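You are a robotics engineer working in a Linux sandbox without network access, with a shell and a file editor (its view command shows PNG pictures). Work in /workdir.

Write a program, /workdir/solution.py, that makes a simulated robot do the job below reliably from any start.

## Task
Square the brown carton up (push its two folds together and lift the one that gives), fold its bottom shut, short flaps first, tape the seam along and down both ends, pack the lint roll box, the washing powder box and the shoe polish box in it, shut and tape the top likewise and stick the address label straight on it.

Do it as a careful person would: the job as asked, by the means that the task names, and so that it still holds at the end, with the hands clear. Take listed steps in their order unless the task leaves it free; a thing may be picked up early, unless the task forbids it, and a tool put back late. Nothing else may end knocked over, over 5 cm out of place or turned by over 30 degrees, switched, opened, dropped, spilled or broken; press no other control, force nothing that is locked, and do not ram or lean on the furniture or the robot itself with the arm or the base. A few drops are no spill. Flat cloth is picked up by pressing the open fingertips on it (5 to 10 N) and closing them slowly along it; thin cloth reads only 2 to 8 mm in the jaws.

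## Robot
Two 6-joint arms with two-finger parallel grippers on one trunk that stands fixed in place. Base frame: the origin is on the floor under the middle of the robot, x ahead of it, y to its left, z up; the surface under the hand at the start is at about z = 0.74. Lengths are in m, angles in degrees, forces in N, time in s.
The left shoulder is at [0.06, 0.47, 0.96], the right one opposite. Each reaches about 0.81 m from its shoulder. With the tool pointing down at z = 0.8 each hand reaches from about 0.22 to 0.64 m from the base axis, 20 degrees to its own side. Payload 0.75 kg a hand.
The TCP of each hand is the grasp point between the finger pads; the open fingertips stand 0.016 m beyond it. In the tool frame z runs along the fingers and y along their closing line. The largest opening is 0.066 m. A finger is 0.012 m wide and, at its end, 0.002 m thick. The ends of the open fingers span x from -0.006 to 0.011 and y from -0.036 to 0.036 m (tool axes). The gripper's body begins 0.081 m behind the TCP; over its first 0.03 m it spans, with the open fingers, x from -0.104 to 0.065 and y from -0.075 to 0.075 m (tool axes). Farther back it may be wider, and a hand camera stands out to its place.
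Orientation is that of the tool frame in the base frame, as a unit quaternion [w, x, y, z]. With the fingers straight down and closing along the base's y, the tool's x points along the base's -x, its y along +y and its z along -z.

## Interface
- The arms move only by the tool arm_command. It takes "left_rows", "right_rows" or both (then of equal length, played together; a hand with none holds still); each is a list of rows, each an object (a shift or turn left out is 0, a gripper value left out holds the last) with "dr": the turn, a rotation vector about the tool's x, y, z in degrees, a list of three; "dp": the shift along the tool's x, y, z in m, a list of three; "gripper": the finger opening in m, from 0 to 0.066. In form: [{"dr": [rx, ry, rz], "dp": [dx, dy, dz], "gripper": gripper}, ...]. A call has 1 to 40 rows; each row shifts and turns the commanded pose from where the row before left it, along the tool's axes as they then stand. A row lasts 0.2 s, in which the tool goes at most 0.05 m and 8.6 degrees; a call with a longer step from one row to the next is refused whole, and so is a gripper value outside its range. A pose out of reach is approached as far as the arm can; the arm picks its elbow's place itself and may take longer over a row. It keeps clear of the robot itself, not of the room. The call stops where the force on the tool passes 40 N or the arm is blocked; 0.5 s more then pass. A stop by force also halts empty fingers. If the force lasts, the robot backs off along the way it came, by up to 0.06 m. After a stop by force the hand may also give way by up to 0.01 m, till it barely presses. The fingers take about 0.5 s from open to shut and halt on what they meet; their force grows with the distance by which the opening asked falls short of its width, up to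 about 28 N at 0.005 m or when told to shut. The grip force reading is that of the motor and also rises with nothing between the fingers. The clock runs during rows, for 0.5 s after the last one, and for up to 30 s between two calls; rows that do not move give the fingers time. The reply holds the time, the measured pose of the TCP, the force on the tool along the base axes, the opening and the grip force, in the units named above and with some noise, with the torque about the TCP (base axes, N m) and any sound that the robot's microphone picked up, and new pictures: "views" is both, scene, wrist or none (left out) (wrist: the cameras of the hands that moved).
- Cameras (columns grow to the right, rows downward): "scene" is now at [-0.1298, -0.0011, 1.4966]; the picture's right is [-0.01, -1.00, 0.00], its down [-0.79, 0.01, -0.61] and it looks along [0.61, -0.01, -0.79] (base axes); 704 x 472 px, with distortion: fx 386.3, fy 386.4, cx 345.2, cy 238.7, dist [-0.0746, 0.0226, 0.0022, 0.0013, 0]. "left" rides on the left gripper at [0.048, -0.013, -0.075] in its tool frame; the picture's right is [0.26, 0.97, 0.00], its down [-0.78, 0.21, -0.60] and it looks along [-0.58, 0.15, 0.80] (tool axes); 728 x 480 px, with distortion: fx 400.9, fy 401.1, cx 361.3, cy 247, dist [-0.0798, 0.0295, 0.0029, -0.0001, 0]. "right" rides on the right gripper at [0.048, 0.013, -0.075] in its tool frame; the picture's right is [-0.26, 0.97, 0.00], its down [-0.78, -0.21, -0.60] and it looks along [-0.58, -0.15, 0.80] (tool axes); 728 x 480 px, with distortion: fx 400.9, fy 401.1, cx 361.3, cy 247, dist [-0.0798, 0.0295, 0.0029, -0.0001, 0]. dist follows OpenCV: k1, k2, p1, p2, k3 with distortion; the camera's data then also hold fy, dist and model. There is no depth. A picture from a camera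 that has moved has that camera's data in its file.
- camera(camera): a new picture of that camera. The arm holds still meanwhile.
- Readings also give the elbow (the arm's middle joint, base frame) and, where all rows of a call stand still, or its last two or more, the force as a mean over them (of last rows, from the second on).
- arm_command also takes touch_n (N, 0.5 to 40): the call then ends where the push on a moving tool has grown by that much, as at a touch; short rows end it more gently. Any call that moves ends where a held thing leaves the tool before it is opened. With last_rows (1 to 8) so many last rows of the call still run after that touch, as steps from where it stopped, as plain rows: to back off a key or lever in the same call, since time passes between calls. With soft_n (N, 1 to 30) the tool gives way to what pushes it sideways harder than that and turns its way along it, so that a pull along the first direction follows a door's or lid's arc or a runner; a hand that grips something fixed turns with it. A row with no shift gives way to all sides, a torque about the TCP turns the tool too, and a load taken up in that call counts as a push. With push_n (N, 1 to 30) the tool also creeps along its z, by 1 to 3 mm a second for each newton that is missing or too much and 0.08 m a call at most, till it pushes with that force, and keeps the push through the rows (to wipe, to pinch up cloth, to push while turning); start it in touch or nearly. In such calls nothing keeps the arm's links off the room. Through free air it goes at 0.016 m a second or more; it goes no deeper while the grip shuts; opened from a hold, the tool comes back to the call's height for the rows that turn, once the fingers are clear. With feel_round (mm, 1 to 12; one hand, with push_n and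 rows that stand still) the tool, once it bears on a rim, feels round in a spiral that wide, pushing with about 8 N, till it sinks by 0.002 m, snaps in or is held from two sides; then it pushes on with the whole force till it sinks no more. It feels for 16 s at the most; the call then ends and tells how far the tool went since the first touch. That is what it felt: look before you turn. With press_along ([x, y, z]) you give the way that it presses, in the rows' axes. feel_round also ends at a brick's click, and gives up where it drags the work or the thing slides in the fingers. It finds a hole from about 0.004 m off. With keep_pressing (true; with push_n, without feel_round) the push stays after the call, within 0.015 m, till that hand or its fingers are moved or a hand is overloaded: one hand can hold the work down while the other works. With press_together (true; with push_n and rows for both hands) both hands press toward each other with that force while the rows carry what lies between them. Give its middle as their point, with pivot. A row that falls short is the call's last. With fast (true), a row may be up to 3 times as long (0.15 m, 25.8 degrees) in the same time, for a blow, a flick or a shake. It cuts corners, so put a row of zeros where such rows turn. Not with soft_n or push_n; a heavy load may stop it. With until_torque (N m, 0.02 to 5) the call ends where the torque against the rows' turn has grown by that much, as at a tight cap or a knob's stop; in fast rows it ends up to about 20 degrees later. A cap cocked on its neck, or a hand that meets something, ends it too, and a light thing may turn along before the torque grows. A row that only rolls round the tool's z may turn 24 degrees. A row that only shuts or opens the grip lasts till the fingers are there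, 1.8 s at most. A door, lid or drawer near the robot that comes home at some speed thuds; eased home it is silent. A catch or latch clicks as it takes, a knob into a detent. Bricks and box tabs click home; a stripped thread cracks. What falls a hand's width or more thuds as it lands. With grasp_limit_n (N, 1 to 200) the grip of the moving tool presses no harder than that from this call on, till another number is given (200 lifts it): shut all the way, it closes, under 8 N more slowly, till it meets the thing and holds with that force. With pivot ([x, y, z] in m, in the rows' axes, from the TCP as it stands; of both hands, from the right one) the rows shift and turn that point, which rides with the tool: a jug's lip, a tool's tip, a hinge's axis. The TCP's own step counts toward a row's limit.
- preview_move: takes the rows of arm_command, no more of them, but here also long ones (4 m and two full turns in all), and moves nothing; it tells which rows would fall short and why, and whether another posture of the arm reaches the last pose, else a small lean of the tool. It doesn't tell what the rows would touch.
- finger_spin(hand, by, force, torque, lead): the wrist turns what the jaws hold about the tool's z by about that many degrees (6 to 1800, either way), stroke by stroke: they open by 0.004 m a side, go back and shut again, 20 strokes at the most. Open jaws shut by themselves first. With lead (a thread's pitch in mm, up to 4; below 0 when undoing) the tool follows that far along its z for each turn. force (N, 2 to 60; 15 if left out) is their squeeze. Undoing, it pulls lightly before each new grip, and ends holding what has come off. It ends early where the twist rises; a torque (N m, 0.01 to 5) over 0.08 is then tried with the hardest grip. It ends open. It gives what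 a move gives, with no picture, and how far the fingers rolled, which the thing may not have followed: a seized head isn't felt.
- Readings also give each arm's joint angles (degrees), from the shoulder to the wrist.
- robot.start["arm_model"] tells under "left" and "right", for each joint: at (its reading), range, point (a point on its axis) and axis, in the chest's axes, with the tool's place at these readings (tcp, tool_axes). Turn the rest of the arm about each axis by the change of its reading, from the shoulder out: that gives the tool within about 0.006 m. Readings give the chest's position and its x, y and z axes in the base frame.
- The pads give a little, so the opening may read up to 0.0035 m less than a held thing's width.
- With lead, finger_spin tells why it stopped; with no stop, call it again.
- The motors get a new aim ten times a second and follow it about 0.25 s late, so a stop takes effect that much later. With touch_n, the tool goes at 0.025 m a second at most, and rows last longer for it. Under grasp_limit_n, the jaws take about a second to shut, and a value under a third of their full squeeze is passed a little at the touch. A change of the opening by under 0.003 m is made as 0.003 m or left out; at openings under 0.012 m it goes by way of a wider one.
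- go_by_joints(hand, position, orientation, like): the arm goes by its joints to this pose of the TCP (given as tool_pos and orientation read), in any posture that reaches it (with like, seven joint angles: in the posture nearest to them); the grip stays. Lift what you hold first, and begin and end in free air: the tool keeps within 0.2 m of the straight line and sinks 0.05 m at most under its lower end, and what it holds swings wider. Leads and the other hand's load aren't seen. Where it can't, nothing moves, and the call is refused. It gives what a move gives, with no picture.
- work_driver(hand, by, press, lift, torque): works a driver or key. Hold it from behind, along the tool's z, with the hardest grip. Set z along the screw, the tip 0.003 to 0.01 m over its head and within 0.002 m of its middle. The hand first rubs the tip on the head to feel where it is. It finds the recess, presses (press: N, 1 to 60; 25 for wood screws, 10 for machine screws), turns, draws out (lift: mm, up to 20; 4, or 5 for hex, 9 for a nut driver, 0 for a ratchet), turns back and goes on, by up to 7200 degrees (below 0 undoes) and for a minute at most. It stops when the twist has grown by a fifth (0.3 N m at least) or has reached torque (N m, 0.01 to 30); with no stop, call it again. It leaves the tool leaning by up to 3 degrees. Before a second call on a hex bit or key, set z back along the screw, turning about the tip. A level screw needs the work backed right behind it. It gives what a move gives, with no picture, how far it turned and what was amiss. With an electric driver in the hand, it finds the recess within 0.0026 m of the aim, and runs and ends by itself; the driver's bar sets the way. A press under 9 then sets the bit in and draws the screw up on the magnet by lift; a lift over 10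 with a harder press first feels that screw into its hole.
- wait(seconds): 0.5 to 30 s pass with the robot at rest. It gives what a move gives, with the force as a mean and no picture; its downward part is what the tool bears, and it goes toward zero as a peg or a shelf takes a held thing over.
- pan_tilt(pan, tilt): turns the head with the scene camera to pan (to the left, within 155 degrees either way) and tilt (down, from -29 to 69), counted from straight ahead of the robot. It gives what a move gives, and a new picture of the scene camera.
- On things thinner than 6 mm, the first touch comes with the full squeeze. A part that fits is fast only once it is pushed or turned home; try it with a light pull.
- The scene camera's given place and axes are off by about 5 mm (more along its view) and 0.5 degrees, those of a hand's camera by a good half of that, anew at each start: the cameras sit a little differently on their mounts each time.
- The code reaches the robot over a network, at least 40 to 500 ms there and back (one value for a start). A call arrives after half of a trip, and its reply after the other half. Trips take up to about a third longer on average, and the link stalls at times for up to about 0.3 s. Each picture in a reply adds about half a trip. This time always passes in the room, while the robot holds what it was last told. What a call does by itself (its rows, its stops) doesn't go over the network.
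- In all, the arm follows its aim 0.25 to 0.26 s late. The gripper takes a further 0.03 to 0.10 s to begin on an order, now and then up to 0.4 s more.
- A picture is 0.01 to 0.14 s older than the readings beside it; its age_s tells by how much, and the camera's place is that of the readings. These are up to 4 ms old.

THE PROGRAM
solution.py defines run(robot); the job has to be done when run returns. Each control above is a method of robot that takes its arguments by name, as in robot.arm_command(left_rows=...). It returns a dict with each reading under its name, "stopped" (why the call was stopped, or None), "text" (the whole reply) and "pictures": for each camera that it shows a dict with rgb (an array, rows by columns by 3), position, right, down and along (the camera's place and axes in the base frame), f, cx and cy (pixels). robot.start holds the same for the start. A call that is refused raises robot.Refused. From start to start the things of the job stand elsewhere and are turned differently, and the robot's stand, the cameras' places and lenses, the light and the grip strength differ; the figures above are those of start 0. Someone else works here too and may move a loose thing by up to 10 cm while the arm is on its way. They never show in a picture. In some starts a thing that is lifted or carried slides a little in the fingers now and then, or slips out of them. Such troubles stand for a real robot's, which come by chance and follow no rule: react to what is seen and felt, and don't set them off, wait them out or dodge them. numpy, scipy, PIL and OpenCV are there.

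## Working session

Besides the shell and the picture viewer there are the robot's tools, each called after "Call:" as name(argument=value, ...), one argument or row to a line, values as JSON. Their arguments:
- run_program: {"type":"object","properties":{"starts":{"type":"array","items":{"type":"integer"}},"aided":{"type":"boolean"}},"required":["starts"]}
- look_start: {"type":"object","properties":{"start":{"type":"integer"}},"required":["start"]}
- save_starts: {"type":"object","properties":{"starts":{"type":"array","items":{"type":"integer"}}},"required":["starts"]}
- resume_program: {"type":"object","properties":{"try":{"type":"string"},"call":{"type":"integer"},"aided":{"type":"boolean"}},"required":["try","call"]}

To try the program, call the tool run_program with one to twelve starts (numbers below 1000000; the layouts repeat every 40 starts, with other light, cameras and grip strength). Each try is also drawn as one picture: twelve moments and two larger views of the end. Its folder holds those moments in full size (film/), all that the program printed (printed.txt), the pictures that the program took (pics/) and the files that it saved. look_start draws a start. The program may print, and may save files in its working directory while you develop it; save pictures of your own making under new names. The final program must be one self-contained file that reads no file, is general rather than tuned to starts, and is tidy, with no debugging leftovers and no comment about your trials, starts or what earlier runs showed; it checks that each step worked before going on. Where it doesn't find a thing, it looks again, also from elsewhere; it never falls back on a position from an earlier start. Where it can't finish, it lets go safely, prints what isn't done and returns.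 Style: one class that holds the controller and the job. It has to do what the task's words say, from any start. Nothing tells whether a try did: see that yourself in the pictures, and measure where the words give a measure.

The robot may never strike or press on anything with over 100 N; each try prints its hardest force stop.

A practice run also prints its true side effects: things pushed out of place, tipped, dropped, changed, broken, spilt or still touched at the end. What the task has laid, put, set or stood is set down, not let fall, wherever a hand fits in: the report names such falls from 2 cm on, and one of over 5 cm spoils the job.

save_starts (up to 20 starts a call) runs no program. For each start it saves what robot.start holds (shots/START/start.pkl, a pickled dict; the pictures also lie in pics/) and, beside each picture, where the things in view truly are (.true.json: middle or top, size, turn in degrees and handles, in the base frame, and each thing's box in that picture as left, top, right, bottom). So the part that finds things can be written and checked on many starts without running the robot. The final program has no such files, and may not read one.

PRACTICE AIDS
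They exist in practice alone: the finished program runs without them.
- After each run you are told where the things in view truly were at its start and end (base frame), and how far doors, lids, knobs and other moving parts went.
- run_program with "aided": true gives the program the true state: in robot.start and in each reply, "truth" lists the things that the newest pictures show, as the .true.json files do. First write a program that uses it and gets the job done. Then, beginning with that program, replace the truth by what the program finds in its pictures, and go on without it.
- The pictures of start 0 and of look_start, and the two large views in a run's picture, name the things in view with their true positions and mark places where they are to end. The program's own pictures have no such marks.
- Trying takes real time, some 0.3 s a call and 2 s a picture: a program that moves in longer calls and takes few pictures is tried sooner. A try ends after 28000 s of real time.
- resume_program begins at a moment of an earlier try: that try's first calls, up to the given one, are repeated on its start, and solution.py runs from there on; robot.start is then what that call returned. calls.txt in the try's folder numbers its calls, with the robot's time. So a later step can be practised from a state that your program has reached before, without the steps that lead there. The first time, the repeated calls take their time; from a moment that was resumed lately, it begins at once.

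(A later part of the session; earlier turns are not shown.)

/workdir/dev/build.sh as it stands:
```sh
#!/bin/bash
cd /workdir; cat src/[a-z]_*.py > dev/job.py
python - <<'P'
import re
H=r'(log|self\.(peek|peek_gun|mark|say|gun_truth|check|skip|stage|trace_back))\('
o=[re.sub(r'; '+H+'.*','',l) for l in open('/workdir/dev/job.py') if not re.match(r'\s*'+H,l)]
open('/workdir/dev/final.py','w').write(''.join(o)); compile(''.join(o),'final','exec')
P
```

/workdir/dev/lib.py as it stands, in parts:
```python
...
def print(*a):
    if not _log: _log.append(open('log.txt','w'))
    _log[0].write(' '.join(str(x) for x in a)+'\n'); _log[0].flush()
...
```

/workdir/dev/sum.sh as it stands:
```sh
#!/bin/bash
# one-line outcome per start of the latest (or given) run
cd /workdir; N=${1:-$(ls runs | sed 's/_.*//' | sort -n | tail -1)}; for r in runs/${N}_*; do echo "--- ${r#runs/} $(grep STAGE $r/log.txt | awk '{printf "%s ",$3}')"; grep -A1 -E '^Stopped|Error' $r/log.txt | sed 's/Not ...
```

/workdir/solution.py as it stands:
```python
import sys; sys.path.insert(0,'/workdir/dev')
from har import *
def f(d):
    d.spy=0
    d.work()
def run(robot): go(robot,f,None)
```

Call:
run_program(
  starts=[119,65,66,69,70,71],
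  aided=true,
)

```text
start 119: the program ran to its end; ended at 1706 s after 851 calls; force stops 0; side effects: none; picture: runs/177_start119/film.png
truly, at the start (base frame, m): brown carton middle [0.296, -0.041, 0.742], turned -91.0 degrees; lint roll box middle [0.515, -0.108, 0.763], turned -94.0 degrees; brown carton inside top [0.251, -0.04, 0.818], turned -91.0 degrees; washing powder box middle [0.58, -0.287, 0.76], turned 177.0 degrees; shoe polish box middle [0.485, -0.291, 0.758], turned -5.0 degrees; address label middle [0.442, 0.122, 0.815], turned -60.0 degrees; brown carton left top flap middle [0.381, -0.008, 0.748], turned to 0.0 degrees (shut 90.0, open 0.0); brown carton left wall middle [0.296, -0.006, 0.748], turned to 2.0 degrees (shut 90.0, open 0.0); brown carton back top flap middle [0.381, -0.194, 0.751], turned to 0.0 degrees (shut 90.0, open 0.0); label feeder middle [0.465, 0.134, 0.777], turned -60.0 degrees; brown carton front top flap middle [0.384, -0.044, 0.742], turned to 0.0 degrees (shut 90.0, open 0.0); brown carton left bottom flap middle [0.212, -0.004, 0.748], turned to 0.0 degrees (shut 90.0, open 0.0); brown carton back wall middle [0.292, -0.191, 0.751], turned to 178.0 degrees (shut 90.0, open 0.0); brown carton front bottom flap middle [0.207, -0.039, 0.742], turned to 0.0 degrees (shut 90.0, open 0.0); red tape gun middle [0.474, -0.493, 0.769], turned -11.0 degrees; brown carton back bottom flap middle [0.203, -0.189, 0.751], turned to 0.0 degrees (shut 90.0, open 0.0)
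truly, at the end (base frame, m): address label middle [0.408, -0.127, 0.845], turned -136.0 degrees; twin castor middle [0.455, 0.459, 0.784], turned -90.0 degrees; twin castor middle [0.455, 0.383, 0.784], turned -90.0 degrees; red tape gun middle [0.464, -0.491, 0.769], turned -14.0 degrees; twin castor middle [0.535, 0.459, 0.784], turned -90.0 degrees; twin castor middle [0.535, 0.383, 0.784], turned -90.0 degrees; castor block middle [0.495, 0.43, 0.753], turned -90.0 degrees; brown carton back top flap middle [0.368, -0.172, 0.843], turned to 90.2 degrees (shut 90.0, open 0.0); brown carton back wall middle [0.34, -0.199, 0.792], turned to 92.4 degrees (shut 90.0, open 0.0)
truly, parts that move: brown carton left top flap turns from 90 (shut) to 0 (open) degrees: 0 at the start, -14.5 to 96.3 on the way, 89.9 at the end; brown carton left wall turns from 90 (shut) to 0 (open) degrees: 2 at the start, 2 to 135 on the way, 87.6 at the end; brown carton back top flap turns from 90 (shut) to 0 (open) degrees: 0 at the start, -1.5 to 90.5 on the way, 90.2 at the end; brown carton front top flap turns from 90 (shut) to 0 (open) degrees: 0 at the start, -88.1 to 90.3 on the way, 90.3 at the end; brown carton left bottom flap turns from 90 (shut) to 0 (open) degrees: 0 at the start, -13.9 to 98.3 on the way, 89.7 at the end; brown carton back wall turns from 90 (shut) to 0 (open) degrees: 178 at the start, 45 to 178 on the way, 92.4 at the end; brown carton front bottom flap turns from 90 (shut) to 0 (open) degrees: 0 at the start, -0.7 to 90.5 on the way, 90 at the end; brown carton back bottom flap turns from 90 (shut) to 0 (open) degrees: 0 at the start, -20.7 to 90.3 on the way, 90 at the end

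start 65: the program ran to its end; ended at 1862 s after 891 calls; force stops 0; side effects: none; picture: runs/177_start65/film.png
truly, at the start (base frame, m): brown carton middle [0.405, 0.005, 0.742], turned -90.0 degrees; lint roll box middle [0.422, 0.196, 0.763], turned 50.0 degrees; brown carton inside top [0.36, 0.005, 0.818], turned -90.0 degrees; washing powder box middle [0.625, -0.196, 0.76], turned 165.0 degrees; shoe polish box middle [0.599, 0.044, 0.758], turned 151.0 degrees; address label middle [0.55, 0.22, 0.815], turned -90.0 degrees; brown carton back bottom flap middle [0.316, -0.145, 0.751], turned to 0.0 degrees (shut 90.0, open 0.0); brown carton back wall middle [0.405, -0.145, 0.751], turned to 178.0 degrees (shut 90.0, open 0.0); brown carton front bottom flap middle [0.316, 0.005, 0.742], turned to 0.0 degrees (shut 90.0, open 0.0); brown carton left bottom flap middle [0.32, 0.04, 0.748], turned to 0.0 degrees (shut 90.0, open 0.0); brown carton back top flap middle [0.494, -0.145, 0.751], turned to 0.0 degrees (shut 90.0, open 0.0); brown carton left wall middle [0.405, 0.04, 0.748], turned to 2.0 degrees (shut 90.0, open 0.0); brown carton front top flap middle [0.494, 0.005, 0.742], turned to 0.0 degrees (shut 90.0, open 0.0); brown carton left top flap middle [0.49, 0.04, 0.748], turned to 0.0 degrees (shut 90.0, open 0.0); label feeder middle [0.576, 0.22, 0.777], turned -90.0 degrees; red tape gun middle [0.444, -0.403, 0.769], turned 5.0 degrees
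truly, at the end (base frame, m): brown carton middle [0.453, -0.087, 0.792], turned -46.0 degrees; address label middle [0.422, -0.127, 0.845], turned -136.0 degrees; red tape gun middle [0.432, -0.406, 0.769], turned 1.0 degrees; twin castor middle [0.555, 0.483, 0.784], turned -90.0 degrees; twin castor middle [0.555, 0.559, 0.784], turned -90.0 degrees; twin castor middle [0.635, 0.483, 0.784], turned -90.0 degrees; twin castor middle [0.635, 0.559, 0.784], turned -90.0 degrees; brown carton back top flap middle [0.375, -0.173, 0.843], turned to 90.2 degrees (shut 90.0, open 0.0); castor block middle [0.595, 0.53, 0.753], turned -90.0 degrees; brown carton back wall middle [0.348, -0.199, 0.792], turned to 92.4 degrees (shut 90.0, open 0.0)
truly, parts that move: brown carton back bottom flap turns from 90 (shut) to 0 (open) degrees: 0 at the start, -11.5 to 90.3 on the way, 90.1 at the end; brown carton back wall turns from 90 (shut) to 0 (open) degrees: 178 at the start, 45 to 178 on the way, 92.4 at the end; brown carton front bottom flap turns from 90 (shut) to 0 (open) degrees: 0 at the start, 0 to 90.5 on the way, 90.1 at the end; brown carton left bottom flap turns from 90 (shut) to 0 (open) degrees: 0 at the start, -14 to 98.8 on the way, 89.8 at the end; brown carton back top flap turns from 90 (shut) to 0 (open) degrees: 0 at the start, -0.9 to 90.4 on the way, 90.2 at the end; brown carton left wall turns from 90 (shut) to 0 (open) degrees: 2 at the start, 2 to 135 on the way, 87.6 at the end; brown carton front top flap turns from 90 (shut) to 0 (open) degrees: 0 at the start, -86.5 to 90.3 on the way, 90.3 at the end; brown carton left top flap turns from 90 (shut) to 0 (open) degrees: 0 at the start, -13.6 to 97.3 on the way, 89.9 at the end

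start 66: the program ran to its end; ended at 2128 s after 891 calls; force stops 1, the hardest at 41 N; side effects: none; picture: runs/177_start66/film.png
truly, at the start (base frame, m): lint roll box middle [0.55, 0.105, 0.763], turned -178.0 degrees; brown carton inside top [0.31, 0.055, 0.818], turned -90.0 degrees; washing powder box middle [0.526, -0.03, 0.76], turned 173.0 degrees; shoe polish box middle [0.565, -0.169, 0.758], turned -81.0 degrees; address label middle [0.5, 0.27, 0.815], turned -90.0 degrees; label feeder middle [0.526, 0.27, 0.777], turned -90.0 degrees; brown carton back bottom flap middle [0.266, -0.095, 0.751], turned to 0.0 degrees (shut 90.0, open 0.0); brown carton back wall middle [0.355, -0.095, 0.751], turned to 178.0 degrees (shut 90.0, open 0.0); brown carton front bottom flap middle [0.266, 0.055, 0.742], turned to 0.0 degrees (shut 90.0, open 0.0); brown carton left bottom flap middle [0.27, 0.09, 0.748], turned to 0.0 degrees (shut 90.0, open 0.0); brown carton left top flap middle [0.44, 0.09, 0.748], turned to 0.0 degrees (shut 90.0, open 0.0); brown carton left wall middle [0.355, 0.09, 0.748], turned to 2.0 degrees (shut 90.0, open 0.0); brown carton back top flap middle [0.444, -0.095, 0.751], turned to 0.0 degrees (shut 90.0, open 0.0); twin castor middle [0.505, 0.533, 0.784], turned -90.0 degrees; brown carton front top flap middle [0.444, 0.055, 0.742], turned to 0.0 degrees (shut 90.0, open 0.0); twin castor middle [0.585, 0.533, 0.784], turned -90.0 degrees
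truly, at the end (base frame, m): brown carton middle [0.436, -0.065, 0.792], turned -44.0 degrees; address label middle [0.399, -0.101, 0.845], turned -133.0 degrees; twin castor middle [0.505, 0.533, 0.784], turned -90.0 degrees; twin castor middle [0.505, 0.609, 0.784], turned -90.0 degrees; red tape gun middle [0.381, -0.354, 0.769], turned 2.0 degrees; twin castor middle [0.585, 0.533, 0.784], turned -90.0 degrees; twin castor middle [0.585, 0.609, 0.784], turned -90.0 degrees; castor block middle [0.545, 0.58, 0.753], turned -90.0 degrees; label feeder middle [0.526, 0.27, 0.777], turned -90.0 degrees; brown carton back top flap middle [0.355, -0.147, 0.843], turned to 90.2 degrees (shut 90.0, open 0.0)
truly, parts that move: brown carton back bottom flap turns from 90 (shut) to 0 (open) degrees: 0 at the start, -8.2 to 90.3 on the way, 90.1 at the end; brown carton back wall turns from 90 (shut) to 0 (open) degrees: 178 at the start, 45 to 178 on the way, 89.5 at the end; brown carton front bottom flap turns from 90 (shut) to 0 (open) degrees: 0 at the start, -1.5 to 90.8 on the way, 90 at the end; brown carton left bottom flap turns from 90 (shut) to 0 (open) degrees: 0 at the start, -13 to 98.3 on the way, 89.8 at the end; brown carton left top flap turns from 90 (shut) to 0 (open) degrees: 0 at the start, -14.1 to 99.2 on the way, 89.9 at the end; brown carton left wall turns from 90 (shut) to 0 (open) degrees: 2 at the start, 2 to 135 on the way, 90.5 at the end; brown carton back top flap turns from 90 (shut) to 0 (open) degrees: 0 at the start, -2 to 90.8 on the way, 90.2 at the end; brown carton front top flap turns from 90 (shut) to 0 (open) degrees: 0 at the start, -79.3 to 90.3 on the way, 90.2 at the end

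start 69: the program ran to its end; ended at 1893 s after 920 calls; force stops 0; side effects: none; picture: runs/177_start69/film.png
truly, at the start (base frame, m): brown carton middle [0.317, -0.053, 0.742], turned -78.0 degrees; lint roll box middle [0.409, 0.161, 0.763], turned 30.0 degrees; brown carton inside top [0.273, -0.062, 0.818], turned -78.0 degrees; washing powder box middle [0.605, 0.027, 0.76], turned -161.0 degrees; shoe polish box middle [0.646, -0.191, 0.758], turned 99.0 degrees; address label middle [0.512, 0.288, 0.815], turned -81.0 degrees; brown carton back wall middle [0.348, -0.2, 0.751], turned to 178.0 degrees (shut 90.0, open 0.0); brown carton back bottom flap middle [0.261, -0.218, 0.751], turned to 0.0 degrees (shut 90.0, open 0.0); brown carton back top flap middle [0.435, -0.181, 0.751], turned to 0.0 degrees (shut 90.0, open 0.0); brown carton front bottom flap middle [0.23, -0.071, 0.742], turned to 0.0 degrees (shut 90.0, open 0.0); brown carton left wall middle [0.31, -0.019, 0.748], turned to 2.0 degrees (shut 90.0, open 0.0); brown carton left bottom flap middle [0.227, -0.036, 0.748], turned to 0.0 degrees (shut 90.0, open 0.0); brown carton front top flap middle [0.404, -0.035, 0.742], turned to 0.0 degrees (shut 90.0, open 0.0); brown carton left top flap middle [0.393, -0.001, 0.748], turned to 0.0 degrees (shut 90.0, open 0.0); red tape gun middle [0.368, -0.369, 0.769], turned 7.0 degrees; label feeder middle [0.538, 0.292, 0.777], turned -81.0 degrees
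truly, at the end (base frame, m): address label middle [0.409, -0.117, 0.845], turned -134.0 degrees; twin castor middle [0.505, 0.533, 0.784], turned -90.0 degrees; twin castor middle [0.505, 0.609, 0.784], turned -90.0 degrees; red tape gun middle [0.355, -0.373, 0.769], turned 5.0 degrees; twin castor middle [0.585, 0.533, 0.784], turned -90.0 degrees; twin castor middle [0.585, 0.609, 0.784], turned -90.0 degrees; castor block middle [0.545, 0.58, 0.753], turned -90.0 degrees; brown carton back top flap middle [0.364, -0.164, 0.843], turned to 90.2 degrees (shut 90.0, open 0.0); label feeder middle [0.538, 0.292, 0.777], turned -81.0 degrees; brown carton back wall middle [0.336, -0.19, 0.792], turned to 91.6 degrees (shut 90.0, open 0.0)
truly, parts that move: brown carton back wall turns from 90 (shut) to 0 (open) degrees: 178 at the start, 45 to 178 on the way, 91.6 at the end; brown carton back bottom flap turns from 90 (shut) to 0 (open) degrees: 0 at the start, -8.5 to 90.3 on the way, 89.9 at the end; brown carton back top flap turns from 90 (shut) to 0 (open) degrees: 0 at the start, -1.3 to 90.6 on the way, 90.2 at the end; brown carton front bottom flap turns from 90 (shut) to 0 (open) degrees: 0 at the start, -0.3 to 90.9 on the way, 90.1 at the end; brown carton left wall turns from 90 (shut) to 0 (open) degrees: 2 at the start, 2 to 135 on the way, 88.4 at the end; brown carton left bottom flap turns from 90 (shut) to 0 (open) degrees: 0 at the start, -13.6 to 104.4 on the way, 89.7 at the end; brown carton front top flap turns from 90 (shut) to 0 (open) degrees: 0 at the start, -87.5 to 90.3 on the way, 90.3 at the end; brown carton left top flap turns from 90 (shut) to 0 (open) degrees: 0 at the start, -14.7 to 95.5 on the way, 89.9 at the end

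start 70: the program ran to its end; ended at 1750 s after 880 calls; force stops 0; side effects: none; picture: runs/177_start70/film.png
truly, at the start (base frame, m): brown carton middle [0.351, 0.044, 0.742], turned -84.0 degrees; lint roll box middle [0.603, 0.163, 0.763], turned -79.0 degrees; brown carton inside top [0.306, 0.039, 0.818], turned -84.0 degrees; washing powder box middle [0.36, 0.244, 0.76], turned 132.0 degrees; shoe polish box middle [0.566, -0.027, 0.758], turned -92.0 degrees; address label middle [0.592, 0.278, 0.815], turned -76.0 degrees; brown carton back wall middle [0.366, -0.105, 0.751], turned to 178.0 degrees (shut 90.0, open 0.0); brown carton back bottom flap middle [0.277, -0.114, 0.751], turned to 0.0 degrees (shut 90.0, open 0.0); brown carton back top flap middle [0.454, -0.097, 0.751], turned to 0.0 degrees (shut 90.0, open 0.0); brown carton front bottom flap middle [0.262, 0.035, 0.742], turned to 0.0 degrees (shut 90.0, open 0.0); brown carton left wall middle [0.347, 0.079, 0.748], turned to 2.0 degrees (shut 90.0, open 0.0); brown carton left bottom flap middle [0.263, 0.07, 0.748], turned to 0.0 degrees (shut 90.0, open 0.0); brown carton front top flap middle [0.439, 0.053, 0.742], turned to 0.0 degrees (shut 90.0, open 0.0); brown carton left top flap middle [0.432, 0.087, 0.748], turned to 0.0 degrees (shut 90.0, open 0.0); red tape gun middle [0.436, -0.319, 0.769], turned 32.0 degrees; label feeder middle [0.617, 0.285, 0.777], turned -76.0 degrees
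truly, at the end (base frame, m): address label middle [0.402, -0.059, 0.845], turned -129.0 degrees; twin castor middle [0.555, 0.532, 0.784], turned -90.0 degrees; twin castor middle [0.555, 0.608, 0.784], turned -90.0 degrees; red tape gun middle [0.433, -0.326, 0.769], turned 32.0 degrees; twin castor middle [0.635, 0.532, 0.784], turned -90.0 degrees; castor block middle [0.595, 0.58, 0.753], turned -90.0 degrees; twin castor middle [0.635, 0.608, 0.784], turned -90.0 degrees
truly, parts that move: brown carton back wall turns from 90 (shut) to 0 (open) degrees: 178 at the start, 45 to 178 on the way, 91.5 at the end; brown carton back bottom flap turns from 90 (shut) to 0 (open) degrees: 0 at the start, -21.5 to 90.3 on the way, 90.1 at the end; brown carton back top flap turns from 90 (shut) to 0 (open) degrees: 0 at the start, -1.5 to 90.6 on the way, 90.2 at the end; brown carton front bottom flap turns from 90 (shut) to 0 (open) degrees: 0 at the start, -1.5 to 90.8 on the way, 90.1 at the end; brown carton left wall turns from 90 (shut) to 0 (open) degrees: 2 at the start, 2 to 135 on the way, 88.5 at the end; brown carton left bottom flap turns from 90 (shut) to 0 (open) degrees: 0 at the start, -14 to 102.7 on the way, 89.7 at the end; brown carton front top flap turns from 90 (shut) to 0 (open) degrees: 0 at the start, -84 to 90.4 on the way, 90.3 at the end; brown carton left top flap turns from 90 (shut) to 0 (open) degrees: 0 at the start, -13.9 to 100.6 on the way, 90 at the end

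start 71: the program ran to its end; ended at 986 s after 479 calls; force stops 0; side effects: none; picture: runs/177_start71/film.png
truly, at the start (base frame, m): brown carton middle [0.311, -0.043, 0.742], turned -63.0 degrees; lint roll box middle [0.362, 0.263, 0.763], turned -115.0 degrees; brown carton inside top [0.271, -0.063, 0.818], turned -63.0 degrees; washing powder box middle [0.587, 0.008, 0.76], turned 146.0 degrees; shoe polish box middle [0.594, -0.18, 0.758], turned 145.0 degrees; address label middle [0.526, 0.194, 0.815], turned -63.0 degrees; brown carton left top flap middle [0.371, 0.027, 0.748], turned to 0.0 degrees (shut 90.0, open 0.0); brown carton left wall middle [0.295, -0.011, 0.748], turned to 2.0 degrees (shut 90.0, open 0.0); brown carton front top flap middle [0.39, -0.003, 0.742], turned to 0.0 degrees (shut 90.0, open 0.0); brown carton front bottom flap middle [0.231, -0.082, 0.742], turned to 0.0 degrees (shut 90.0, open 0.0); brown carton left bottom flap middle [0.219, -0.049, 0.748], turned to 0.0 degrees (shut 90.0, open 0.0); brown carton back bottom flap middle [0.298, -0.217, 0.751], turned to 0.0 degrees (shut 90.0, open 0.0); brown carton back wall middle [0.378, -0.177, 0.751], turned to 178.0 degrees (shut 90.0, open 0.0); label feeder middle [0.549, 0.206, 0.777], turned -63.0 degrees; brown carton back top flap middle [0.457, -0.137, 0.751], turned to 0.0 degrees (shut 90.0, open 0.0); red tape gun middle [0.497, -0.319, 0.769], turned 2.0 degrees
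truly, at the end (base frame, m): brown carton middle [0.334, -0.135, 0.866], turned -41.0 degrees; lint roll box middle [0.362, 0.263, 0.763], turned -115.0 degrees; brown carton inside top [0.384, -0.077, 0.911], turned -41.0 degrees; washing powder box middle [0.587, 0.008, 0.76], turned 146.0 degrees; shoe polish box middle [0.594, -0.18, 0.758], turned 145.0 degrees; address label middle [0.526, 0.194, 0.815], turned -63.0 degrees; twin castor middle [0.505, 0.533, 0.784], turned -90.0 degrees; twin castor middle [0.505, 0.609, 0.784], turned -90.0 degrees; twin castor middle [0.585, 0.533, 0.784], turned -90.0 degrees; twin castor middle [0.585, 0.609, 0.784], turned -90.0 degrees; castor block middle [0.545, 0.58, 0.753], turned -90.0 degrees; red tape gun middle [0.489, -0.321, 0.769], turned 1.0 degrees; brown carton front bottom flap middle [0.359, -0.106, 0.917], turned to 90.3 degrees (shut 90.0, open 0.0)
truly, parts that move: brown carton left top flap turns from 90 (shut) to 0 (open) degrees: 0 at the start, 0 to 0 on the way, -0 at the end; brown carton left wall turns from 90 (shut) to 0 (open) degrees: 2 at the start, 2 to 135 on the way, 87.6 at the end; brown carton front top flap turns from 90 (shut) to 0 (open) degrees: 0 at the start, -3.9 to 4.4 on the way, 0.2 at the end; brown carton front bottom flap turns from 90 (shut) to 0 (open) degrees: 0 at the start, -1.9 to 90.6 on the way, 90.3 at the end; brown carton left bottom flap turns from 90 (shut) to 0 (open) degrees: 0 at the start, -12.1 to 98.7 on the way, 90 at the end; brown carton back bottom flap turns from 90 (shut) to 0 (open) degrees: 0 at the start, -22.1 to 90.3 on the way, 90.3 at the end; brown carton back wall turns from 90 (shut) to 0 (open) degrees: 178 at the start, 45 to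 178 on the way, 92.4 at the end; brown carton back top flap turns from 90 (shut) to 0 (open) degrees: 0 at the start, -2 to 6 on the way, 1.1 at the end
```

```bash
cd /workdir && dev/sum.sh; cat > dev/tp.py <<'E'
import re,glob,sys
for f in sorted(glob.glob(f'/workdir/runs/{sys.argv[1]}*/log.txt')):
    s=open(f).read()
    for m in re.finditer(r'\ngun \[(.*?)\].*?\ntape \[(.*?)\]',s,re.S):
        b=m[0]
        if ' half ' not in b or ' edge ' not in b: continue
        a,r=b.split(' half ')[-2:]; mid,end=r.split(' edge ')
        L=lambda t:[round(float(x)*1000) for x in re.findall(r'lead \S+ (\S+)',t)]
        E=lambda t:[F.split()[2] for F in re.findall(r' r \[.*?\] e\[.*?\] F\[(.*?)\]',t)]
        print(f[14:26],'sw',m[1].split()[0][:4],L(a)[-1],L(mid),L(end),'F',E(a)[-1],*E(mid),m[2].replace('. ',''))
E
python dev/tp.py 177
```

```text
--- 177_start119 86 186 201 290 359 434 633 724 794 849 
tape [1. 1. 1. 1.]
tape [1. 1. 1. 1.]
--- 177_start65 86 180 196 291 361 435 668 760 833 889 
tape [1. 1. 1. 1.]
tape [1. 1. 1. 1.]
--- 177_start66 86 175 189 277 347 461 668 762 834 891 
tape [1. 1. 1. 1.]
tape [1. 1. 1. 1.]
--- 177_start69 86 177 190 290 362 462 697 792 864 918 
tape [1. 1. 1. 1.]
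tape [1. 1. 1. 1.]
--- 177_start70 86 203 218 310 378 447 659 753 821 880 
tape [1. 1. 1. 1.]
tape [1. 1. 1. 1.]
--- 177_start71 86 155 169 262 
Stopped: the tape doesn't cover the seam and both ends. 
tape < work
tape [0.75 0.75 0.   1.  ]
tape [0.85 0.85 0.6  1.  ]
tape [0.85 0.85 0.6  1.  ]
tape < work
== mark 477 FAILED t=981
177_start119 sw 34.2 -3 [-4, -3, -5] [-5, -4, -4, -9] F 4 5 -4 -4 1111.
177_start119 sw 34.6 -3 [-4, -2, -4] [-5, -4, -4, -11] F 6 5 1 0 1111.
177_start65/ sw 33.4 -4 [-3, -1, -2] [-3, -4, -3, -10] F 7 8 1 0 1111.
177_start65/ sw 34.4 -3 [-4, -3, -4] [-5, -4, -4, -5, -13] F 4 5 1 1 1111.
177_start66/ sw 29.5 -3 [-4, -2, 0] [-3, -1, -5, -9] F 7 8 3 -2 1111.
177_start66/ sw 26.5 -8 [-9, -2, 6] [-4, -4, -4, -11] F 2 5 10 -1 1111.
177_start69/ sw 32.0 -4 [-3, -2, -3] [-4, -3, -3, -10] F 7 8 3 -1 1111.
177_start69/ sw 34.8 -4 [-3, -2, -3] [-4, -3, -3, -11] F 5 7 2 1 1111.
177_start70/ sw 34.8 -5 [-3, -1, 0] [-1, 0, -8] F 7 8 2 0 1111.
177_start70/ sw 34.0 -5 [-4, 0, 0] [-1, -1, -1, -11] F 6 7 3 2 1111.
177_start71/ sw 33.8 -5 [-5, 0, 1] [-2, -2, -2, -12] F 7 9 4 0.75 0.75 0  1 
177_start71/ sw 32.3 -8 [-6, -2, 4] [-3, -2, -2, -4, -12] F 6 8 6 -1 0.85 0.85 0.6  1 
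177_start71/ sw 33.0 -7 [-7, -1, 2] [-2, 0, -1, -11] F 6 8 3 -1 0.85 0.85 0.6  1 
```

```bash
cd /workdir; ls runs | tail -12; cat src/i_tape.py
```

```text
174_start59
174_start62
174_start63
174_start79
175_start59
176_start59
177_start119
177_start65
177_start66
177_start69
177_start70
177_start71

    # Taping

    def gun_path(self, place, swing, slip=0.0, spin=180):
        """Waypoints that take the lying gun by its handle and raise it about its nose, till it has that swing in the jaws."""
        nose, last = vec(*place[:2], TABLE) + turn(Z, place[2]) @ vec(NOSE, GRIP[1], 0), (105 - swing) / 1.5

        def raised(share, side, yaw, slew):
            axes = turn(Z, place[2] + slew * share)
            return at(nose + axes @ turn(Y, last * share) @ vec(GRIP[0] + slip - NOSE, 0, GRIP[2] + 0.029), axes @ turn(Z, yaw)
                      @ turn(X, side * (1 - share)) @ turn(Y, 15 - 0.5 * last * share) @ DOWN @ turn(Z, spin), NONE)

        arcs = [[raised(share, *(way * vec(*choice))) for share in np.linspace(0, 1, 5)]
                for choice in ((0, 0, 0), (0, 0, 12), (3, 2, 14), (6, 3, 16)) for way in (1, -1)]
        back = -0.04 * heading(place[2])
        return self.easiest("right", [[shifted(arc[0], 0.08 * Z), *arc, shifted(arc[-1], 0.12 * Z + back)] for arc in arcs], 0.3)

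    def hold_gun(self, pose):
        self.gun = vec(*pose)
        origin, axes = gun_in_hand(self.gun)
        self.held["right"], self.payload["right"] = placed(GUN_SPHERES, (origin, axes)), (4.0, origin + axes @ vec(0.02, -0.01, 0))

    def dangling(self, pitch):
        """The waypoint at which the gun hangs beside the carton, in line with the seam."""
        return at(vec(0.47, -0.37, 1.12), sloping(heading(self.carton[2] - 90), pitch), NONE)

    def measure_gun(self):
        """Finds how the gun sits in the jaws; false if it isn't there."""
        place, axes, _ = self.pose("right")

        def model(p):
            origin, turned = gun_in_hand(p)
            return gun_shape(place + axes @ origin, axes @ turned)

        views = [self.look(head=(-15, 45)), self.look("left")]
        views[1]["arms"][0] = self.spheres("left", self.joints("left"), OPEN + 0.02)
        pose, quality = max((fit(views, model, (self.gun[0] + swing, 0, 0, self.gun[3], 0), (5, 3, 1, 0.008, 0.003), "gun")
                             for swing in (0, -8, 8)), key=lambda found: found[1])
        log("gun", pose, quality); self.gun_truth()
        if quality > 0.2:
            self.hold_gun(pose)
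        return quality > 0.2

    def raise_gun(self, path, swing):
        """Takes the gun up along a path; false if it doesn't come."""
        if not self.trace("right", [self.aim["right"], *path], self.aim_joints["right"]):
            self.approach("right", path)
        self.go("right", shifted(path[1], 0.04 * Z))
        self.settle("right")
        self.pinch("right", path[1:2], 15)
        self.hold_gun((swing + 3, 0, 0, *SLIP)); self.peek_gun()
        if not self.go("right", *path[2:-1], step=0.015, hold=1):
            self.lay_gun(path[1::-1])
            return False
        self.set_grip("right", 0); self.peek_gun()
        self.go("right", path[-1])
        self.forget("gun"); self.mark("raised")
        return True

    def lay_gun(self, path):
        self.go("right", *path[:-1], step=0.012, hold=1); self.peek('red tape gun')
        self.gun = None
        self.let_go("right", 0.055, 0.09 * Z)

    def take_gun(self):
        """Picks the gun up and brings it to the far end of the seam."""
        self.plan_swing()
        for _ in range(5):
            with contextlib.suppress(GunDropped):
                self.approach("right", self.gun_path(self.things["gun"], self.least_swing), 0.055)
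                if self.refine("gun", "right", "scene") and self.raise_gun(self.gun_path(self.things["gun"], self.least_swing), self.least_swing):
                    self.approach("right", [self.dangling(90), self.dangling(55)])
                    self.carton_stayed(0.03)
                    self.go("right", self.dangling(55), self.rolling(-0.16, 0.035, 15), hold=2)
                    if self.measure_gun():
                        return
                    self.put_gun_back()
            self.restore_gun()
        raise Failed("the tape gun can't be picked up")

    def topple_gun(self, place, lie):
        """Tips the gun from its edge onto a side."""
        origin, axes = lying_gun(place, lie)
        along, handle = heading(place[2]), origin + axes @ GRIP
        for way in (-np.sign(lie), np.sign(lie)):
            edge = vec(*place[:2], TABLE) + 0.024 * way * heading(place[2] - 90)
            arc = [at(edge + tip @ (handle - edge), tip @ turn(Z, wrap(place[2], 180)) @ DOWN, NONE)
                   for tip in (turn(along, way * angle) for angle in (0, 15, 30, 48))]
            if self.workable("right", [shifted(arc[0], 0.1 * Z), *arc], 0, opening=0.03, ignore=["gun"], fingers=False):
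                self.approach("right", [shifted(arc[0], 0.1 * Z), *arc], OPEN)
                self.pinch("right", arc[:1], 15)
                self.go("right", *arc[1:], step=0.006, hold=1)
                return self.let_go("right", away=0.1 * Z)
        raise Failed("the fallen tape gun is out of reach")

    def bring_gun_home(self, place, lie):
        """Raises the gun till it hangs straight from the hand, and lays it down in its own place with its hub up."""
        place = place + (lie > 0) * 2 * GRIP[1] * heading(place[2] - 90)
        for spin in (180, 0):
            up, down = self.gun_path(place, 0, -0.025, spin), self.gun_path(self.gun_home, 0, SLIP[0] - 0.025, spin + lie)[::-1]
            if self.workable("right", up, 0, opening=0.055, ignore=["gun"], fingers=False) and self.trace("right", down):
                self.approach("right", up, 0.055)
                if self.raise_gun(up, 0):
                    self.approach("right", down)
                    self.lay_gun(down)
                return
        raise Failed("the fallen tape gun is out of reach")

    def restore_gun(self):
        """Sees to it that the gun lies in its own place with its hub up."""
        for _ in range(6):
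            self.let_go("right", 0.055, 0.03 * Z)
            self.rest("right")
            self.forget("gun")
            place, lie = self.find_fallen_gun()
            if lie == 0 and np.all(np.abs(place - self.gun_home) < (0.022, 0.022, 12)):
                return self.note("gun", place)
            self.obstacles["gun"] = bounds(gun_model(lie)(place)[0], place[2])
            with contextlib.suppress(GunDropped):
                (self.topple_gun if lie % 180 else self.bring_gun_home)(place, lie)
        raise Failed("the tape gun doesn't get back to its place")

    def plan_swing(self):
        """The less the gun is swung in the jaws, the firmer they hold it: finds the least that lets the arm reach the whole seam."""
        for self.least_swing in range(28, 50, 3):
            self.gun = vec(self.least_swing, 0, 0, *SLIP)
            if any(self.ease("right", path) > 0.4 for path in self.trace("right", [self.rolling(*stage) for stage in SEAM])):
                break
        self.gun = None; log("least swing", self.least_swing)

    def put_gun_back(self):
        path = self.gun_path(self.gun_home, self.gun[0], self.gun[3])[::-1]
        self.go("right", self.dangling(55), self.dangling(90))
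        self.approach("right", path)
        self.lay_gun(path)
        self.note("gun", self.gun_home)

    def rolling(self, s, z, lean, push=0.0, press=0.0):
        """The waypoint with the roller's axis at s along the seam and z over it, and the gun leaning back.

        A push along the seam turns the gun a little in the jaws. In the air and at the near end it is canted to spare the arm."""
        middle, along, _ = self.rim()
        pose = self.gun + vec(0, np.interp(lean, (0, 20), (1, 0)) - 1.3 * push, 0, 0, 0)
        cant = max(np.interp(lean, (-26, 10), (1.5, 0)),
                   self.least_swing - pose[0] + np.interp(lean, (-50, -33), (7, 0)) + np.interp(z, (0.015, 0.035), (0, 12)))
        origin, axes = gun_in_hand(pose)
        upright = frame(heading(self.carton[2] + 90), x=along * sin(lean) - Z * cos(lean))
        return at(middle + s * along + z * Z, upright @ turn(Y, cant) @ axes.T, origin + axes @ ROLLER, push * along - press * Z)

    def roll(self, *stages):
        """Runs the roller through stages; true if tape was heard to come off the roll."""
        self.heard.clear()
        self.go("right", *(self.rolling(*stage) for stage in stages), step=0.008, angle=3, hold=1)
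        self.peek_gun()
        return "rip" in "".join(self.heard)

    def roller_lead(self):
        """How far the roller has run ahead of its aim, as it does when it loses what it bears on."""
        origin, axes = gun_in_hand(self.gun)
        roller = origin + axes @ ROLLER
        lead = self.point("right", roller) - self.aim["right"][0] - self.aim["right"][1] @ roller
        log("lead", lead @ self.rim()[1], lead[2])
        return lead

    def steadying(self):
        """Waypoints on which the left hand holds the carton down beside the seam."""
        middle, along, right = self.rim()
        hold = at(middle + 0.04 * along - 0.055 * right, sloping(heading(self.carton[2] + 124), 42), vec(0.011, 0, 0.016), -19 * Z)
        return [shifted(hold, 0.04 * Z), shifted(hold, NONE), hold]

    def tape_far_end(self):
        """Sticks the tape's end to the far wall and rolls it up over the edge; tells where along the seam the roller then stands."""
        wall, along = -LONG - ROLLER_RADIUS, self.rim()[1]
        self.roll((-0.16, TAIL, 18))
        self.settle("right")
        for push in (4.8, 5.4, 6.6):
            self.roll((wall - 0.005, TAIL, 18), (wall, TAIL, 18, push))
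            wall += np.clip(self.roller_lead() @ along, -0.008, 0.008)
            if self.roll((wall, TAIL, 18, push), (wall, -0.016, 18, push), (wall, -0.009, 18, 3.6)):
                break
        else:
            raise Failed("the tape doesn't take on the far end")
        on_wall = self.roller_lead()
        for z in (0.006, 0.012, 0.018, 0.024):
            self.roll((wall, z, 18, 3.2))
            if (self.roller_lead() - on_wall) @ along > 0.013:
                break
        for s, rise in ((-0.088, 0.01), (-0.08, 0.016), (-0.072, 0.024)):
            self.roll((s - 0.006, z + rise, 18), (s, ON_TOP, 18, 0.5, 1), (s, ON_TOP, 18, 0.5, 8))
            lead = self.roller_lead()
            if lead @ along > -0.01 and lead[2] > -0.018:
                return s
            self.roll((wall, z + rise, 18))
        raise Failed("the roller doesn't get onto the carton")

    def roll_on_top(self, sink, *stages):
        """Rolls on by places and leans with an even push; sink is how much higher than reckoned the top has proved so far."""
        for s, lean in stages:
            sink = np.clip(sink + self.roller_lead()[2] + 0.003, -0.012, 0.006)
            self.roll((s, ON_TOP + sink, lean, 0.5, np.interp(lean, (-26, 4), (7.5, 8.5))))
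        return sink

    def tape_near_end(self, sink):
        """Rolls the tape over the near edge and down the wall, and tips the gun so that its blade cuts it."""
        wall, sink = LONG + ROLLER_RADIUS, np.clip(sink + self.roller_lead()[2], -0.012, 0.006)
        below, tail = sink - 0.018, sink + TAIL
        for s in wall + np.arange(-3, 4) * 0.008:
            self.roll((s, ON_TOP + sink, -45, 0, 6))
            if self.roller_lead()[2] < -0.007:
                break
        lean = next((lean for lean in (-67, -65, -63, -61) if any(self.room("right", path, ignore=["carton"]).min() > 0.01 for path in self.trace(
            "right", [self.rolling(s + 0.018, below, lean), self.rolling(wall, tail, lean, -4.8)]))), -59)
        self.roll((s + 0.018, sink - 0.006, -50), (s + 0.018, below, lean))
        self.settle("right", but=[self.rim()[1]], rounds=2)
        self.roll((wall, below, lean, -4.8))
        self.roll((wall, tail, lean, -4.8))
        self.roll((wall + 0.05, tail + 0.006, -32))
        self.go("right", *(self.rolling(*stage) for stage in ((wall + 0.05, 0.04, -32), (0, 0.07, 0), (-0.17, 0.04, 5))))

    def lay_tape(self):
        """Lays one strip up the far end, along the seam and down the near end."""
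        sink = self.roll_on_top(0, (self.tape_far_end(), 18), (-0.035, 15)); self.mark("half")
        self.lift_off("left", 0.04)
        path = self.steadying()
        self.approach("left", path, 0)
        self.go("left", *path[1:], step=0.008)
        sink = self.roll_on_top(sink, (0, 4), (0.04, -13), (0.065, -26)); self.mark("edge")
        self.tape_near_end(sink)
        self.lift_off("left")

    def tape_share(self, view, first, last, offsets):
        """The share of a line along the seam or down an end where tape shows, against the bare card on both sides."""
        right = self.rim()[2]

        def tint(offset):
            return sample(view["colour"], project(view, np.linspace(first, last, 20) + offset * right))[:, :2].sum(1)

        return np.mean(np.max([tint(offset) for offset in offsets], 0) - np.median([tint(-0.058), tint(0.058)]) > 0.18)

    def taped(self):
        """Whether the flaps stay shut and tape shows all along the seam and down both ends."""
        self.rest(*HANDS)
        view, fits = self.look(), []
        for angle in (90, 50):
            self.carton[6:] = angle
            fits.append(self.fit_carton(view, search=not fits or fits[0][1] < 0.25))
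        self.carton = best_fit(fits, -1)
        self.find_carton()
        if self.carton[6] < 90:
            return False
        (middle, along, _), near, out = self.rim(), self.look(), heading(self.carton[2] + 165)
        self.approach("right", [at(middle - LONG * along + 0.1 * out + 0.01 * Z, frame(-0.2 * out - Z, x=out))], OPEN)
        shares = [self.tape_share(near, middle - 0.104 * along, middle + 0.104 * along, [offset]) for offset in (-0.005, 0.005)]
        shares += [self.tape_share(view, edge - 0.008 * Z, edge - 0.036 * Z, (-0.015, 0, 0.015))
                   for view, edge in ((near, middle + LONG * along), (self.look("right"), middle - LONG * along))]
        log("tape", np.array(shares))
        return min(shares) > 0.85

    def tape(self):
        for attempt in range(3):
            if attempt:
                if np.any(np.abs(self.carton[:3] - self.shutting_place()) > (0.025, 0.025, 6)):
                    self.lift_across(self.shutting_place())
                    self.find_carton()
                self.hold_shut()
            self.take_gun(); self.mark("ready")
            try:
                self.lay_tape()
                self.put_gun_back()
            except GunDropped:
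                self.lift_off("left", 0.04)
            self.restore_gun()
            if self.taped():
                return
        raise Failed("the tape doesn't cover the seam and both ends")
```

```bash
cd /workdir; cat dev/p.sh dev/sum.sh dev/full.sh; cat runs/177_start71/printed.txt | cut -c1-220 | sed -n '/STAGE5/,$p' | head -150
```

```text
#!/bin/bash
# packing log
cd /workdir; sed -n '/STAGE6\|^resumed/,/STAGE7/p' runs/$1/log.txt | grep -E "box|^packed|^above|^filled|Stopped|stopped" | sed -E 's/ (KB|fB|lB|rB|lw|fT|lT|rT|KT)=-?[0-9]+//g; s/ t90//' | cut -c1-170
#!/bin/bash
# one-line outcome per start of the latest (or given) run
cd /workdir; N=${1:-$(ls runs | sed 's/_.*//' | sort -n | tail -1)}; for r in runs/${N}_*; do echo "--- ${r#runs/} $(grep STAGE $r/log.txt | awk '{printf "%s ",$3}')"; grep -A1 -E '^Stopped|Error' $r/log.txt | sed 's/Not done.*//' | cut -c1-200; grep -E '^tape|thud|stop by|blocked|FAILED' $r/log.txt | sed -E 's/ [lr] \[.*\]//' | cut -c1-120; done
#!/bin/bash
cd /workdir; dev/build.sh; cat > solution.py <<P
import sys; sys.path.insert(0,'/workdir/dev')
from har import *
def f(d):
    ${2:-pass}
    d.work()
def run(robot): go(robot,f,${1:-None})
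P
```

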